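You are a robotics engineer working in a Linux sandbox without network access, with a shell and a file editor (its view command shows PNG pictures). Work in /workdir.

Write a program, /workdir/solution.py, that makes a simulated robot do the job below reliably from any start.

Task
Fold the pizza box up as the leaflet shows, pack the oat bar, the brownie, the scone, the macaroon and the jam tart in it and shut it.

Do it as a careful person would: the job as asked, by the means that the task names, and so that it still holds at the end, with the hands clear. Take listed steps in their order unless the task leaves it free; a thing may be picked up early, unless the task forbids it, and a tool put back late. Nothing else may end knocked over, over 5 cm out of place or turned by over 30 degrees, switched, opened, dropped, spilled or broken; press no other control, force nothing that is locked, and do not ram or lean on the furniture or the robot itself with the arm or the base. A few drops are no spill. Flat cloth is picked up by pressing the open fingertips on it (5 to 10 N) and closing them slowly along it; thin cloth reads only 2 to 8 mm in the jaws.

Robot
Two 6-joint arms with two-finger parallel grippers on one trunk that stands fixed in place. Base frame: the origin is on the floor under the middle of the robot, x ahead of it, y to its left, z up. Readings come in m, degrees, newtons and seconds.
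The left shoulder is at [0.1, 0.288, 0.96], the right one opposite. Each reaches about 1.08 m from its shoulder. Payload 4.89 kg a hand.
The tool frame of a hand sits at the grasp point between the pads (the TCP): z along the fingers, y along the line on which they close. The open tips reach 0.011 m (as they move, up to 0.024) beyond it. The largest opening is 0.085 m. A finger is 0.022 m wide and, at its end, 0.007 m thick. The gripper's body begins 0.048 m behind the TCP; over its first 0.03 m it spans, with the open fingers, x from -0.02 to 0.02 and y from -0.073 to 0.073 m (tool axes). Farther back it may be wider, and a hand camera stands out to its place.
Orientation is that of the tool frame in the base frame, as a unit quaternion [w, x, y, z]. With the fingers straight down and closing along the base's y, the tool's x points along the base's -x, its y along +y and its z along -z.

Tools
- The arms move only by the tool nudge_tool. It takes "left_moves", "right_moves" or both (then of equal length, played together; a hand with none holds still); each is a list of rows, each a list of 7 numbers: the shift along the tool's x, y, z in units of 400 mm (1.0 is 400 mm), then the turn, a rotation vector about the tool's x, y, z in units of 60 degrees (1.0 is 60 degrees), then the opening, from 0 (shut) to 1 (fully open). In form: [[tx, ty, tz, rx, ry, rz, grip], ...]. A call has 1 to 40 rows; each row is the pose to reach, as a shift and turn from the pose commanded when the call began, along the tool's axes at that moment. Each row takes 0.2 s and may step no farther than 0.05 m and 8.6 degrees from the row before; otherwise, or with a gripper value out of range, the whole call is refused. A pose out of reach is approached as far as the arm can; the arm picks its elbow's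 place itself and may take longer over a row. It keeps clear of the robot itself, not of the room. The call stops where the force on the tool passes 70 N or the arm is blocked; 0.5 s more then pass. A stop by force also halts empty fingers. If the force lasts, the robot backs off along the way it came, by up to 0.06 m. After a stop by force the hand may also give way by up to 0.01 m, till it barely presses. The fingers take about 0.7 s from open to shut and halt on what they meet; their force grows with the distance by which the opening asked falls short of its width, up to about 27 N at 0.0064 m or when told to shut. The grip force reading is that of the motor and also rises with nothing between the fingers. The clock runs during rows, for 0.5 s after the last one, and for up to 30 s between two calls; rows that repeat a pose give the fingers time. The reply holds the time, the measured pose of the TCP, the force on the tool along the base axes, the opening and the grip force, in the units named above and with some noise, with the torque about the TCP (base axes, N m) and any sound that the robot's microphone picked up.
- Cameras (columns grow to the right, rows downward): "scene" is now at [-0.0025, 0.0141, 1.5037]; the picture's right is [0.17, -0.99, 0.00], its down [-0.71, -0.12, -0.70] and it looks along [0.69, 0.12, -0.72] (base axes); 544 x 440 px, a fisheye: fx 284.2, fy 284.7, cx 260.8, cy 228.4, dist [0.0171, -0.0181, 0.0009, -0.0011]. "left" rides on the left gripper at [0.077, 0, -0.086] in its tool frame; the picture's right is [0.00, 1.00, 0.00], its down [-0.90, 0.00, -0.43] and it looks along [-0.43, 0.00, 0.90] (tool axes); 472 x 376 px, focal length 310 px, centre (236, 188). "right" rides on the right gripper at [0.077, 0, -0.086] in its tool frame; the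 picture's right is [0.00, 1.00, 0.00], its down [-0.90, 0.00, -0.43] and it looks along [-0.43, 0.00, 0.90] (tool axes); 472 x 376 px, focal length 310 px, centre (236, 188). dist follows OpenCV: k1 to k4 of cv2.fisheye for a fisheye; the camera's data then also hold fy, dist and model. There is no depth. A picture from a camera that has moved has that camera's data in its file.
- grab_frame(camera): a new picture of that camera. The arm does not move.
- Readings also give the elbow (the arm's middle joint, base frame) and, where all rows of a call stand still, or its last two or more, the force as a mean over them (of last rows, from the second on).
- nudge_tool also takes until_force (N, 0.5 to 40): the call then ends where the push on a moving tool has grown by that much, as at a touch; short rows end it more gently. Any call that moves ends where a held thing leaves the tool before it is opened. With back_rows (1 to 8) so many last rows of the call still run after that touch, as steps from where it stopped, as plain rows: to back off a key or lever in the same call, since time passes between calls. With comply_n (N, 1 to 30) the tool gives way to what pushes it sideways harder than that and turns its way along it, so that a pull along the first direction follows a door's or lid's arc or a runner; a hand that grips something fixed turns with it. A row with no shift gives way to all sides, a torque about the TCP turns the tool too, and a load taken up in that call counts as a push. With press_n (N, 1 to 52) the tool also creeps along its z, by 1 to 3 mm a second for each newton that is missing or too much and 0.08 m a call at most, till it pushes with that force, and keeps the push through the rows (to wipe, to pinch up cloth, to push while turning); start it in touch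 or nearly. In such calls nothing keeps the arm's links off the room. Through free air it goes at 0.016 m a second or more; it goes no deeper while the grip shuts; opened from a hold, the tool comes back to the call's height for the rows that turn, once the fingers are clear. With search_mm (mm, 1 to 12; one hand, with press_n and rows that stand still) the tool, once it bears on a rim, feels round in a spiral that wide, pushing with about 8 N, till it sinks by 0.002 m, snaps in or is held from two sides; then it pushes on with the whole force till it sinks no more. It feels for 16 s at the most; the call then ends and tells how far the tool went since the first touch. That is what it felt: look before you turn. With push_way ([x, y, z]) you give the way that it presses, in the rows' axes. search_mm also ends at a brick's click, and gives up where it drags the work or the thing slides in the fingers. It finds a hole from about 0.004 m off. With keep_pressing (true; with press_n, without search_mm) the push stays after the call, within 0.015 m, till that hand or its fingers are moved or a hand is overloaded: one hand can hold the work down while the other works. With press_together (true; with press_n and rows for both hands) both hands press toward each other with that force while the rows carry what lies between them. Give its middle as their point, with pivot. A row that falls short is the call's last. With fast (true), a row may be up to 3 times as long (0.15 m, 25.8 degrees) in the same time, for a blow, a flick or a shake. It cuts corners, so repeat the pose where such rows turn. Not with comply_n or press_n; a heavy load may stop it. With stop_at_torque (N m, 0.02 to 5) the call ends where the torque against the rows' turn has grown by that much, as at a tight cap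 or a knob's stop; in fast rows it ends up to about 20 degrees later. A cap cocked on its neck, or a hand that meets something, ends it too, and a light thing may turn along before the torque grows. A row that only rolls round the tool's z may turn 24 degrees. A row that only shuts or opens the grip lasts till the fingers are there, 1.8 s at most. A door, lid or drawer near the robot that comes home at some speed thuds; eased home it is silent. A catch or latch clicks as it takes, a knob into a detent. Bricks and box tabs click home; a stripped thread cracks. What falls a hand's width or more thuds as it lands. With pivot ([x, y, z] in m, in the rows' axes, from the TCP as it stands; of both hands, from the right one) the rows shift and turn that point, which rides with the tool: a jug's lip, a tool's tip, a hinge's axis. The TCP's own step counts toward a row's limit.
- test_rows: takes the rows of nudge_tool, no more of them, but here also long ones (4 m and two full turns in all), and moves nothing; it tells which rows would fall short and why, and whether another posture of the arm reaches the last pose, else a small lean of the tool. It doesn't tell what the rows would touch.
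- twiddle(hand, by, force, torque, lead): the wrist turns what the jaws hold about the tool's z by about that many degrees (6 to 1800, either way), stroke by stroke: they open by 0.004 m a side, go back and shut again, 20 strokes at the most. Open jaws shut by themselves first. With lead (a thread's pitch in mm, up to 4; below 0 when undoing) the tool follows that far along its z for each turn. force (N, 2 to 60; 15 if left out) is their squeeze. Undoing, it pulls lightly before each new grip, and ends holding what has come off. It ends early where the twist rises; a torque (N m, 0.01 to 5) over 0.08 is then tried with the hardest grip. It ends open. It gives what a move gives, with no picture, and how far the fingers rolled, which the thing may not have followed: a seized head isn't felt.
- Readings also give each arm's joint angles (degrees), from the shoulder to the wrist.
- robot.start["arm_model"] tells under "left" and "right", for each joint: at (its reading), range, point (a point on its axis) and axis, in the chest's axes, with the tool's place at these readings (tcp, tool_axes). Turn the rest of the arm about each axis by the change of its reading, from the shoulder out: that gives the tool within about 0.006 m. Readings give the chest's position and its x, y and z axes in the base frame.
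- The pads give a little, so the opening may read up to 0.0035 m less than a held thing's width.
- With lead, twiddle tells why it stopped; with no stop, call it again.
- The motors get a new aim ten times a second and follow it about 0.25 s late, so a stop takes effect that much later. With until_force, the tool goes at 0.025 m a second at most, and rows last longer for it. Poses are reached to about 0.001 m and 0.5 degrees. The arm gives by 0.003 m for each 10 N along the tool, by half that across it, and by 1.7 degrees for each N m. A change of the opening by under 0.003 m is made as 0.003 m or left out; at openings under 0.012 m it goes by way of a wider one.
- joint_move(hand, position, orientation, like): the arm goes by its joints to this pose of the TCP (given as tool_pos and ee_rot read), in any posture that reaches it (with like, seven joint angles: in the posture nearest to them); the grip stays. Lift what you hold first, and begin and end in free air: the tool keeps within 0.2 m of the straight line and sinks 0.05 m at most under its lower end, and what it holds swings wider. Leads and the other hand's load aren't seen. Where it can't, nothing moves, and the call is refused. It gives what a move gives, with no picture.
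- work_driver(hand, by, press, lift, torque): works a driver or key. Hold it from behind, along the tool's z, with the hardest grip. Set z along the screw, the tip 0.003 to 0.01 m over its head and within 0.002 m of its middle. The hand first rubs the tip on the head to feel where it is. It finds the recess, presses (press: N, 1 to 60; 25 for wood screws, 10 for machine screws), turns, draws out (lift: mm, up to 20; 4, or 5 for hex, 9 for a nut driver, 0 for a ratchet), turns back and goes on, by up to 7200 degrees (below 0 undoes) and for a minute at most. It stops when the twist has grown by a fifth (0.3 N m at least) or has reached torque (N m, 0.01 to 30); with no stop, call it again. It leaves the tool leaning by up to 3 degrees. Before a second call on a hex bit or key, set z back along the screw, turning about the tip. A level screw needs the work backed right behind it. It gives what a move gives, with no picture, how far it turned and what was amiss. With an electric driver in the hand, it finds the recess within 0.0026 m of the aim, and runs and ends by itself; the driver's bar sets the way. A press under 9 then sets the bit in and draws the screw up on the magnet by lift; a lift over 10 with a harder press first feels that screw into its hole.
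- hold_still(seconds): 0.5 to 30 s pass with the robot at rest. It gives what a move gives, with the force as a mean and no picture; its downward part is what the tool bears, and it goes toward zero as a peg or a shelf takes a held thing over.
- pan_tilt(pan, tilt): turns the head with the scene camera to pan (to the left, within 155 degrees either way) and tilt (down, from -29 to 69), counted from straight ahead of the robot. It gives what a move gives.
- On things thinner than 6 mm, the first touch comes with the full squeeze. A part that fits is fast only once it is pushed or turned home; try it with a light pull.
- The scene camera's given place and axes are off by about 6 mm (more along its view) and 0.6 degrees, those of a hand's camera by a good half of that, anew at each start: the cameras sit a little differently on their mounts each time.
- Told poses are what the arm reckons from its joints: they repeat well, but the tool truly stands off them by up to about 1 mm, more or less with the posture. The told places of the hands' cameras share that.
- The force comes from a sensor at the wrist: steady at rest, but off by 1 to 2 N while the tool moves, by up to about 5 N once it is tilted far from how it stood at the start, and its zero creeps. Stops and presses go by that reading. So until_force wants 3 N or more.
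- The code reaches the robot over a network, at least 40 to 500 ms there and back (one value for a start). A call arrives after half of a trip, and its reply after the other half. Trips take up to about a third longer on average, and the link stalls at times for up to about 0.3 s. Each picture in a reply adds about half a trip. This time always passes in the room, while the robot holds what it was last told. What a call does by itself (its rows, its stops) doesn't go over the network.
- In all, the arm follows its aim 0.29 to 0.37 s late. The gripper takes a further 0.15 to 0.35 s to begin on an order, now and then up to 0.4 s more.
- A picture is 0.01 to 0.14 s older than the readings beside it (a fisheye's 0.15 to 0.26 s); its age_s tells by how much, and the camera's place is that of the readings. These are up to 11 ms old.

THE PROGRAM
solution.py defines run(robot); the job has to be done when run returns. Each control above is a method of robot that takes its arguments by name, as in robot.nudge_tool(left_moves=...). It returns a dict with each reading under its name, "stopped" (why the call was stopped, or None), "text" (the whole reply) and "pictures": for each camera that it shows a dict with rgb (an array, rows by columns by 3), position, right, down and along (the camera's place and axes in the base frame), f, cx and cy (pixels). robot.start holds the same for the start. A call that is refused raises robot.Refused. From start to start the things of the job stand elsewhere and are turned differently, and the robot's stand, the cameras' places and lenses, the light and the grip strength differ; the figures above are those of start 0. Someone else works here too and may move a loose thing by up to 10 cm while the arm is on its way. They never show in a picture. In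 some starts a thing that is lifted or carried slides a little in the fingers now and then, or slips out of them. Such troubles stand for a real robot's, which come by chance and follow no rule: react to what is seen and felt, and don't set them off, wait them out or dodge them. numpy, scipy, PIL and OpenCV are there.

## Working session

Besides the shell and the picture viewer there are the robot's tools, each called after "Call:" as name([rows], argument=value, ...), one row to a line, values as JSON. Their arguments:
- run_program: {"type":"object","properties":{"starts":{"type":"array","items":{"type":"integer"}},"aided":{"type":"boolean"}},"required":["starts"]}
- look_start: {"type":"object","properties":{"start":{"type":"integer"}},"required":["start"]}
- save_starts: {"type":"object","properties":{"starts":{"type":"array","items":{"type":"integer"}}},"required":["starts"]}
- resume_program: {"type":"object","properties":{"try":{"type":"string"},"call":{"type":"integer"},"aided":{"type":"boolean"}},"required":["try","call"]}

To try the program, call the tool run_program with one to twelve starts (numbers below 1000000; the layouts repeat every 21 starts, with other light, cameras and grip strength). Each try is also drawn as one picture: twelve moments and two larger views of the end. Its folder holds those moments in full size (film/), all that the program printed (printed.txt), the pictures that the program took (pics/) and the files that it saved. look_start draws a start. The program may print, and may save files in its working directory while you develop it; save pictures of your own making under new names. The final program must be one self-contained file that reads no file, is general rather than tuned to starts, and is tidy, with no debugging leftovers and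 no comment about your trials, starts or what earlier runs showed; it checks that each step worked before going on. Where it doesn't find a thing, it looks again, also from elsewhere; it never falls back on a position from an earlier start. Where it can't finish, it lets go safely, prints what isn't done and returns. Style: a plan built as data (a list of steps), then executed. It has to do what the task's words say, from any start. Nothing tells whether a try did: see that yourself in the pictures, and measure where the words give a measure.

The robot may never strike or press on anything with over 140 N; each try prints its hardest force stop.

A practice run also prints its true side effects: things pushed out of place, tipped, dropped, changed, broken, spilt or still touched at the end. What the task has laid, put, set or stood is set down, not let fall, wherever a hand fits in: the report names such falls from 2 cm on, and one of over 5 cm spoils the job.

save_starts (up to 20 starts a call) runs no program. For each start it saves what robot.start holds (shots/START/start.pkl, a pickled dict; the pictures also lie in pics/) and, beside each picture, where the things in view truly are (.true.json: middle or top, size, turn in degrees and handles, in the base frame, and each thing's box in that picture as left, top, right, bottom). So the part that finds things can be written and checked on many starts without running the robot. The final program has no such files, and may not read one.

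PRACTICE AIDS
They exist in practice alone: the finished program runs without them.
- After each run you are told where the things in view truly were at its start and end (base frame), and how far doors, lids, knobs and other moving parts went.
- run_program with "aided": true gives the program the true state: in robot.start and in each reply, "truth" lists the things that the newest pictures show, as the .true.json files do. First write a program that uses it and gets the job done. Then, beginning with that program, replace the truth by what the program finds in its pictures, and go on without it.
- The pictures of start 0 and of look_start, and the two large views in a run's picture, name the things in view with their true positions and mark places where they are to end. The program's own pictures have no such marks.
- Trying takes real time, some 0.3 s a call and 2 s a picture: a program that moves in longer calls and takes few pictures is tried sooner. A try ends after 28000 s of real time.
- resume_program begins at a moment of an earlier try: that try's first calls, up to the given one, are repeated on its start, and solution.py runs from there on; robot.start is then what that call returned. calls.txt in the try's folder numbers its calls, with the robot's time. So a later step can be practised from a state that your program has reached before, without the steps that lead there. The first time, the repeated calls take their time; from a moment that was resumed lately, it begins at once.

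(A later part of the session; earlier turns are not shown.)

```bash
cd /workdir && cat src/f_pack.py
```

```text
# ---------------------------------------------------------------- packing

class Kind(NamedTuple):
    size: tuple      # length, width, height
    turns: int       # it looks the same every so many degrees
    top: tuple       # the outline that shows from above: its height and size as shares, and how domed it is
    looks: tuple     # within that outline: ranges of hue, colourfulness and brightness, and the least grain
    sure: float      # the least score at which it counts as seen
    slot: tuple      # its place on the box's base
    heading: int     # how its length is turned there, so that the fingers have room beside it
    squeeze: float   # by how much the fingers shut on it: enough to hold it, too little to dent it


PASTRIES = {
    "oat bar": Kind((0.066, 0.036, 0.02), 180, (0.9, 0.97, 0), ((39, 56), (0.26, 0.48), (0.33, 1.05), 0.015), 0.42,
                    (0.0, -0.056), 0, 0.004),
    "brownie": Kind((0.046, 0.046, 0.024), 90, (0.9, 0.925, 0), ((-25, 16), (0.018, 0.08), (0.13, 0.75), 0.018), 0.3,
                    (0.002, -0.006), 90, 0.003),
    "scone": Kind((0.05, 0.05, 0.025), 30, (0.67, 0.99, 0.3), ((32, 44), (0.21, 0.39), (0.34, 0.95), 0.018), 0.46,
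                  (-0.053, 0.003), 0, 0.0042),
    "macaroon": Kind((0.044, 0.044, 0.026), 30, (0.42, 0.98, 0.9), ((49, 85), (0.15, 0.31), (0.45, 1.1), 0.045), 0.28,
                     (0.055, 0.003), 0, 0.0031),
    "jam tart": Kind((0.049, 0.049, 0.02), 30, (0.9, 0.775, 0), ((-25, 3), (0.08, 0.45), (0.12, 1.15), 0.0), 0.3,
                     (0.0, 0.051), 90, 0.0045),
}
SHADOW = 0.6     # how much of the light is left close under the hand
BOARD = 0.01
WOOD = ((18, 30), (0.08, 0.19), (0.2, 0.6), 0.0)


class Pastry(NamedTuple):
    foot: np.ndarray
    yaw: float


def pastry_block(name, pastry):
    length, width, height = PASTRIES[name].size
    centre = pastry.foot + height / 2 * Z
    if PASTRIES[name].turns < 90:
        return Block(centre, np.eye(3), np.zeros(3), width / 2)
    return Block(centre, turn(Z, pastry.yaw), np.array([length, width, height]) / 2)


def likeness(view, looks, light=1.0):
    """For each pixel, from 0 to 1: how well its looks keep within these ranges."""
    hue, colourful, bright, grain = looks
    low, high = np.float32([hue, *np.log(np.array([colourful, bright]) * (light, 1)), (grain * light, 1)]).T
    beyond = (view.looks - np.clip(view.looks, low, high)) / np.float32([4, 0.16, 0.2, 0.01])
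    return 1 / (1 + (beyond ** 2).sum(-1))


def top_outline(kind, pastry, eye):
    """Points all over, just inside and just outside the outline that a pastry shows to an eye, seen from its foot."""
    height, size, domed = kind.top
    rays = np.array([swing(X, Y, bearing)[0] for bearing in range(3, 360, 6)])
    halves = np.array(kind.size) * size / 2 + np.array([-0.0018, 0.0018])[:, None, None]
    inside, outside = rays / np.linalg.norm(rays / halves, np.inf if kind.turns >= 90 else 2, axis=2, keepdims=True)
    rings = np.array([inside * np.resize([0.25, 0.45, 0.65, 0.8], (len(rays), 1)), inside, outside])
    facing = cv2.Rodrigues(domed * cross(Z, unit(eye - pastry.foot)))[0]
    return rings @ (facing @ turn(Z, pastry.yaw)).T + height * kind.size[2] * Z


def fit_pastry(view, kind, alike, foot):
    """The place near a guess where a pastry's outline lies on edges with its looks inside, and how well it does."""
    best = (-1.0, Pastry(foot, 0.0))
    for pitch, reach, yaws in ((0.002, 0.01, np.arange(0, kind.turns, 6)), (0.0005, 0.002, np.arange(-4, 5))):
        guess, best = best[1], (-1.0, None)
        feet = grid(guess.foot, X, (reach, reach), pitch).reshape(-1, 3)
        for yaw in guess.yaw + (yaws if kind.turns >= 90 else np.zeros(1)):
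            rings = top_outline(kind, Pastry(foot, yaw), view.place)
            core, inside, outside = (view.pixels(feet[:, None] + ring) for ring in rings)
            change = view.at(inside, view.shades) - view.at(outside, view.shades)
            step = np.linalg.norm(uniform_filter1d(change, 5, axis=1, mode="wrap"), axis=-1)
            support = step / np.hypot(step, 1) * np.sqrt(view.at(inside, alike))
            scores = 0.6 * support.mean(1) + 0.4 * uniform_filter1d(support, 12, mode="wrap").min(1)
            scores *= view.at(core, alike).mean(1) ** 0.7
            if scores.max() > best[0]:
                best = (scores.max(), Pastry(feet[scores.argmax()], yaw))
    return best


def rate_pastries(view, table, carton, board):
    """Patches of a view that look like a pastry, each with how well its outline fits; the likeliest first."""
    pitch, top = 0.003, table.corner[2]
    points = grid(table.corner + table.R @ (table.depth / 2, table.length / 2, 0.028), table.inward,
                  (table.depth / 2 + 0.02, table.length / 2), pitch)
    pixels, seen = view.pixels(points), view.sees(points) & (np.linalg.norm(points - view.place, axis=-1) < 0.42)
    radius = np.linalg.norm(grid(np.zeros(3), X, (0.045, 0.045), pitch), axis=-1)
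    core, ring = (mask / mask.sum() for mask in (np.maximum(0.027 - np.maximum(radius, 0.015), 0), abs(radius - 0.04) < 0.006))
    wood = cv2.filter2D(view.at(pixels, likeness(view, WOOD)), -1, ring)
    whole, rated = grown(seen, -6) & (table.local(points)[..., 0] < table.depth - 0.02), []
    for name, kind in PASTRIES.items():
        alike = likeness(view, kind.looks)
        scores = cv2.filter2D(view.at(pixels, alike), -1, core - 0.5 * ring) * whole
        for _ in range(3):
            k = np.unravel_index(scores.argmax(), scores.shape)
            if scores[k] < 0.2:
                break
            on_board = wood[k] > 0.4 or (np.abs((points[k] - board.centre) @ board.R) < board.half)[:2].all()
            floor = top + (CARD if carton.contains(points[k]) else BOARD * on_board)
            ray = points[k] - view.place
            foot = view.place + ray * (floor + 0.8 * kind.size[2] - view.place[2]) / ray[2]
            score, pastry = fit_pastry(view, kind, alike, np.array([*foot[:2], floor]))
            if shows(view, name, pastry):
                rated.append((score, name, pastry))
            scores[np.linalg.norm(points - points[k], axis=-1) < 0.03] = 0
    return sorted(rated, key=lambda entry: -entry[0])


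def shows(view, name, pastry):
    return view.sees(pastry.foot + top_outline(PASTRIES[name], pastry, view.place)[-1]).mean() > 0.9


def spot_pastries(cell, hand):
    """Bring the pastries' places up to date from where a hand is. Returns those that it sees."""
    view, found = cell.view(hand), {}
    for score, name, pastry in rate_pastries(view, cell.table, cell.carton, cell.fixtures["board"]):
        apart = all(np.linalg.norm(pastry.foot - other.foot) > 0.03 for other in found.values())
        if score > PASTRIES[name].sure and apart and name not in found:
            found[name] = pastry
    probe_pastries(cell, found)
    cell.pastries = {name: pastry for name, pastry in cell.pastries.items() if not shows(view, name, pastry)} | found
    return found


def search_from(cell, place):
    """The pastries seen from a fresh viewpoint over a place."""
    for _, option, body in cell.viewpoints(HANDS, np.array([*place[:2], cell.top + 0.02]), 0.3):
        now = cell.rig.aim[option.hand]
        if np.linalg.norm(now.p - option.poses[0].p) > 0.04 or degrees_between(now.R, option.poses[0].R) > 40:
            cell.make_way(option.hand, body)
            cell.travel(option.hand, option.poses[0])
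            return spot_pastries(cell, option.hand)
    return {}


def seek(cell, name):
    """Look for a pastry where it was last, then on the board, in the box and all along the table."""
    table = cell.table
    places = [cell.pastries[name].foot] * 2 if name in cell.pastries else []
    places += [cell.fixtures["board"].centre, cell.carton.centre] * 2
    places += [table.corner + table.R @ (depth, along, 0) for along in np.arange(table.length - 0.18, 0.3, -0.2)
               for depth in (0.12, 0.3)]
    for place in places:
        if name in search_from(cell, place):
            return cell.pastries[name]
    raise Failed(f"the {name} was not found")


def twist(kind, degrees):
    """A turn of a pastry, less what leaves its shape the same."""
    return (degrees + kind.turns / 2) % kind.turns - kind.turns / 2 if kind.turns >= 90 else 0.0


def rim(name, pastry):
    """Points round a pastry at half its height, as balls of no size."""
    kind = PASTRIES[name]
    ring = top_outline(kind._replace(top=(0.5, 1, 0)), pastry, pastry.foot + Z)[1:].mean(0)
    return np.c_[pastry.foot + ring, np.zeros(len(ring))]


def room_to_walls(carton, points):
    return 0.09 - np.abs((points[:, :3] - carton.at(0, -0.003)) @ np.stack([carton.x, carton.y], 1)).max()


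def packed_blocks(cell):
    return [pastry_block(name, Pastry(cell.carton.at(*place), cell.carton.yaw + yaw))
            for name, (place, yaw) in cell.packed.items()]


def free_slots(cell, name):
    """Places in the box that leave a pastry room; the nearest to its own slot first."""
    kind, carton, rated, slots = PASTRIES[name], cell.carton, [], []
    own, blocks = carton.at(*kind.slot, CARD), packed_blocks(cell)
    points = rim(name, Pastry(own, carton.yaw + kind.heading))
    for shift in grid(np.zeros(3), carton.x, (0.12, 0.12), 0.003).reshape(-1, 3):
        moved = points + (*shift, 0)
        room = room_to_walls(carton, moved) - 0.003
        room = room if room < 0 else min(room, block_gap(moved, blocks))
        if room > 0.003:
            rated.append((min(room, 0.006) - 0.3 * np.linalg.norm(shift), own + shift))
    for _, slot in sorted(rated, key=lambda entry: -entry[0]):
        if all(np.linalg.norm(slot - other) > 0.02 for other in slots):
            slots.append(slot)
    return slots[:5]


def transfer(cell, name, pastry, slot, roll, lean, ease, flip, unwind, detour):
    """The cost and the poses of taking a pastry to a slot: above it, round it, the carry, in the slot, above that.
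    On the way the wrist may ease its lean, so that the pastry is set down on one edge first."""
    kind, carton = PASTRIES[name], cell.carton
    lengthwise = roll % kind.turns
    length, width = kind.size[1::-1] if lengthwise else kind.size[:2]
    grip, slot = width / STROKE, slot + length / 2 * math.sin(math.radians(ease)) * Z
    x, y = swing(X, Y, pastry.yaw + roll)
    R = axes(leaning(x, lean), x)
    tips = -R[:, 2] * tip_depth(grip) - 0.006 * math.tan(math.radians(lean)) * x
    offset = tips * [1, 1, 0] + (0.002 + tip_reach(R, -Z, grip)) * Z
    spin = (carton.yaw + kind.heading + 90 - 90 * flip - pastry.yaw - roll + lengthwise + 180) % 360 - 180
    spin -= unwind * 360 * np.sign(spin)
    stops = np.array([pastry.foot, pastry.foot + detour * level(slot - pastry.foot), slot])
    stops[:, 2] = slot[2] + 0.061
    carry = []
    for t in np.linspace(0, 1, 7):
        share = max(1.5 * t - 0.5, 0) if detour else t
        turned = turn(Z, spin * share) @ turn(y, -math.copysign(ease * share, lean))
        foot = np.array([np.interp(t, (0, 1 / 3 if detour else 0, 1), column) for column in stops.T])
        carry.append(Pose(foot + turned @ offset, turned @ R, grip))
    take = Pose(pastry.foot + offset, R, min(1.0, grip + 0.018 / STROKE))
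    put = Pose(slot + turned @ offset, turned @ R, grip + 0.007 / STROKE)
    cost = 0.0002 * abs(lean) + 0.0005 * ease + 0.00001 * abs(spin) + 0.01 * detour + 0.00002 * lengthwise
    return cost, [take.shifted(0.08 * Z), take, *carry, put, put.shifted(0.085 * Z)]


def go_to_pastry(cell, name, slots):
    """Choose a slot and a way of taking the pastry there, and bring that hand over the pastry."""
    kind, pastry = PASTRIES[name], cell.pastries[name]
    loose = [pastry_block(other, found) for other, found in cell.pastries.items() if other != name and other not in cell.packed]
    choices = [range(0, 360, min(kind.turns, 90)), (0, -12, 12, -24, 24, -34, 34, -43, 43), (0, 12, 22), FLIPS, (0, 1), (0, 0.15)]
    for slot in slots:
        with contextlib.suppress(OutOfReach):
            return cell.alone(lambda _, *choice: transfer(cell, name, pastry, *choice), [[slot], *choices],
                              cell.carton.blocks() + packed_blocks(cell) + loose, without=["board"])
    raise OutOfReach(f"the fingers have no room to take the {name} to a free place")


def lower(rig, hand, pose, **options):
    """Let a hand gently down into a pose. Returns whether it got there, or nearly."""
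    rig.move(hand, [pose.shifted(0.034 * Z)], step=0.015, **options)
    rig.move(hand, [pose], step=0.002, until_force=3.5, **options)
    note("down", rig.place(hand) - pose.p, rig.force(hand))
    return rig.place(hand)[2] < pose.p[2] + 0.01


def move_pastry(cell, name, slots):
    """Take a pastry to one of the slots, or back where it was if that goes wrong. Returns the slot."""
    rig, kind, pastry = cell.rig, PASTRIES[name], cell.pastries[name]
    hand, choice, _, _ = go_to_pastry(cell, name, slots)
    view = cell.view(hand)
    score, near = fit_pastry(view, kind, likeness(view, kind.looks, SHADOW), pastry.foot)
    turned = twist(kind, near.yaw - pastry.yaw)
    note("pack", name, hand, choice[1:], round(score, 2), near.foot - pastry.foot, turned)
    if score < 0.9 * kind.sure or np.linalg.norm(near.foot - pastry.foot) > 0.007 or abs(turned) > 10:
        raise Failed(f"the {name} is not where it was")
    pastry = Pastry((pastry.foot + near.foot) / 2, pastry.yaw + turned / 2)
    above, take, *carry, put, _ = transfer(cell, name, pastry, *choice)[1]
    top_face = view.pixels(pastry.foot + top_outline(kind, pastry, take.p + take.R @ CAMERA_PLACE)[0] + rig.aim[hand].p - take.p)

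    def still_held():
        if rig.grip_force(hand) < 0.6:
            view = cell.view(hand)
            seen = view.at(top_face[None], likeness(view, kind.looks, SHADOW)).mean()
            note("held?", seen)
            if seen < 0.35:
                raise Slipped(f"the {name} is not between the fingers")

    def set_down(pose):
        if not lower(rig, hand, pose, check=still_held):
            raise Failed(f"something is in the way of the {name}")
        rig.grip(hand, pose.grip, dwell=2)
        rig.shift(hand, 0.09 * Z, step=0.02)

    rig.move(hand, [above])
    if not lower(rig, hand, take):
        raise Failed(f"the fingers came down on the {name}")
    rig.grip(hand, carry[0].grip - kind.squeeze / STROKE, dwell=4)
    rig.trail[hand].clear()
    try:
        for part in (carry[:1], carry[1:]):
            rig.move(hand, part, step=0.02, check=still_held)
            still_held()
        probe(cell, hand)
        cell.glance("scene")
        set_down(put)
    except Slipped:
        raise
    except Failed:
        rig.move(hand, [pose for pose in reversed(rig.trail[hand]) if pose.p[2] > carry[0].p[2] - 0.005], step=0.02, check=still_held)
        set_down(take)
        raise
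    finally:
        rig.trail[hand].clear()
        cell.pastries[name] = Pastry(np.array([*rig.place(hand)[:2], cell.top]), 0.0)
    return choice[0]


def lies_in_box(cell, name, pastry):
    return room_to_walls(cell.carton, rim(name, pastry)) > -0.005


def pack(cell, name):
    """Set a pastry down in a free place in the box. One that comes to lie elsewhere in it is put right once, if it can be."""
    cell.packed.pop(name, None)
    head_view(cell, cell.carton.centre)
    pastry, slots = seek(cell, name), free_slots(cell, name)
    for attempt in range(3):
        inside = lies_in_box(cell, name, pastry)
        if inside and (attempt > 1 or slots and np.linalg.norm(pastry.foot - slots[0]) < 0.007):
            break
        try:
            slots = [move_pastry(cell, name, slots)]
        except OutOfReach:
            if inside:
                break
            raise
        cell.look()
        pastry = seek(cell, name)
    if not lies_in_box(cell, name, pastry):
        raise Failed(f"the {name} does not come to lie in the box")
    carton = cell.carton
    cell.packed[name] = (np.stack([carton.x, carton.y, Z]) @ (pastry.foot - carton.centre), pastry.yaw - carton.yaw)


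def count_pastries(cell):
    """See each pastry in the box, and pack again any that is not."""
    missing = list(PASTRIES)
    for _ in range(3):
        found = search_from(cell, cell.carton.centre) if missing else {}
        missing = [name for name in missing if name not in found or not lies_in_box(cell, name, found[name])]
    for name in missing:
        pack(cell, name)
```

```bash
cat /tmp/bash_jobs.1000/2a452cb7515f/stdout
```

```text
0 ok sim 1104 calls 718 cpu 56 looks 37 weakest [(10, 57), (10, 65), (11, 62)]
1 ok sim 1097 calls 712 cpu 69 looks 37 weakest [(5, 45), (7, 87), (8, 62)]
2 ok sim 1112 calls 714 cpu 58 looks 37 weakest [(10, 65), (11, 62), (12, 57)]
3 ok sim 1147 calls 738 cpu 42 looks 39 weakest [(3, 59), (7, 56), (9, 58)]
4 ok sim 1119 calls 716 cpu 53 looks 37 weakest [(10, 64), (11, 62), (12, 57)]
5 ok sim 1116 calls 718 cpu 52 looks 37 weakest [(10, 65), (11, 63), (12, 57)]
6 ok sim 1105 calls 714 cpu 47 looks 37 weakest [(7, 88), (8, 63), (11, 62)]
7 ok sim 1076 calls 714 cpu 53 looks 37 weakest [(6, 72), (9, 58), (9, 64)]
8 ok sim 1111 calls 716 cpu 53 looks 37 weakest [(10, 64), (11, 64), (12, 57)]
9 ok sim 1101 calls 712 cpu 51 looks 37 weakest [(9, 65), (11, 65), (12, 48)]
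10 ok sim 1085 calls 714 cpu 57 looks 37 weakest [(6, 61), (8, 58), (8, 64)]
11 ok sim 1133 calls 718 cpu 59 looks 37 weakest [(9, 66), (10, 56), (11, 58)]
12 ok sim 1079 calls 705 cpu 69 looks 37 weakest [(7, 88), (8, 65), (8, 73)]
13 ok sim 1092 calls 714 cpu 64 looks 37 weakest [(6, 59), (9, 58), (9, 64)]
14 ok sim 1204 calls 770 cpu 39 looks 39 weakest [(9, 59), (9, 59), (9, 59)]
15 ok sim 1110 calls 718 cpu 52 looks 37 weakest [(10, 57), (10, 65), (11, 76)]
16 ok sim 1149 calls 734 cpu 37 looks 39 weakest [(3, 59), (7, 57), (9, 58)]
17 ok sim 1120 calls 718 cpu 50 looks 37 weakest [(10, 65), (11, 61), (12, 57)]
18 ok sim 1124 calls 718 cpu 44 looks 37 weakest [(10, 65), (11, 61), (12, 57)]
19 ok sim 1132 calls 720 cpu 52 looks 37 weakest [(10, 65), (11, 52), (11, 52)]
20 ok sim 1156 calls 736 cpu 42 looks 39 weakest [(6, 97), (8, 59), (8, 57)]
```

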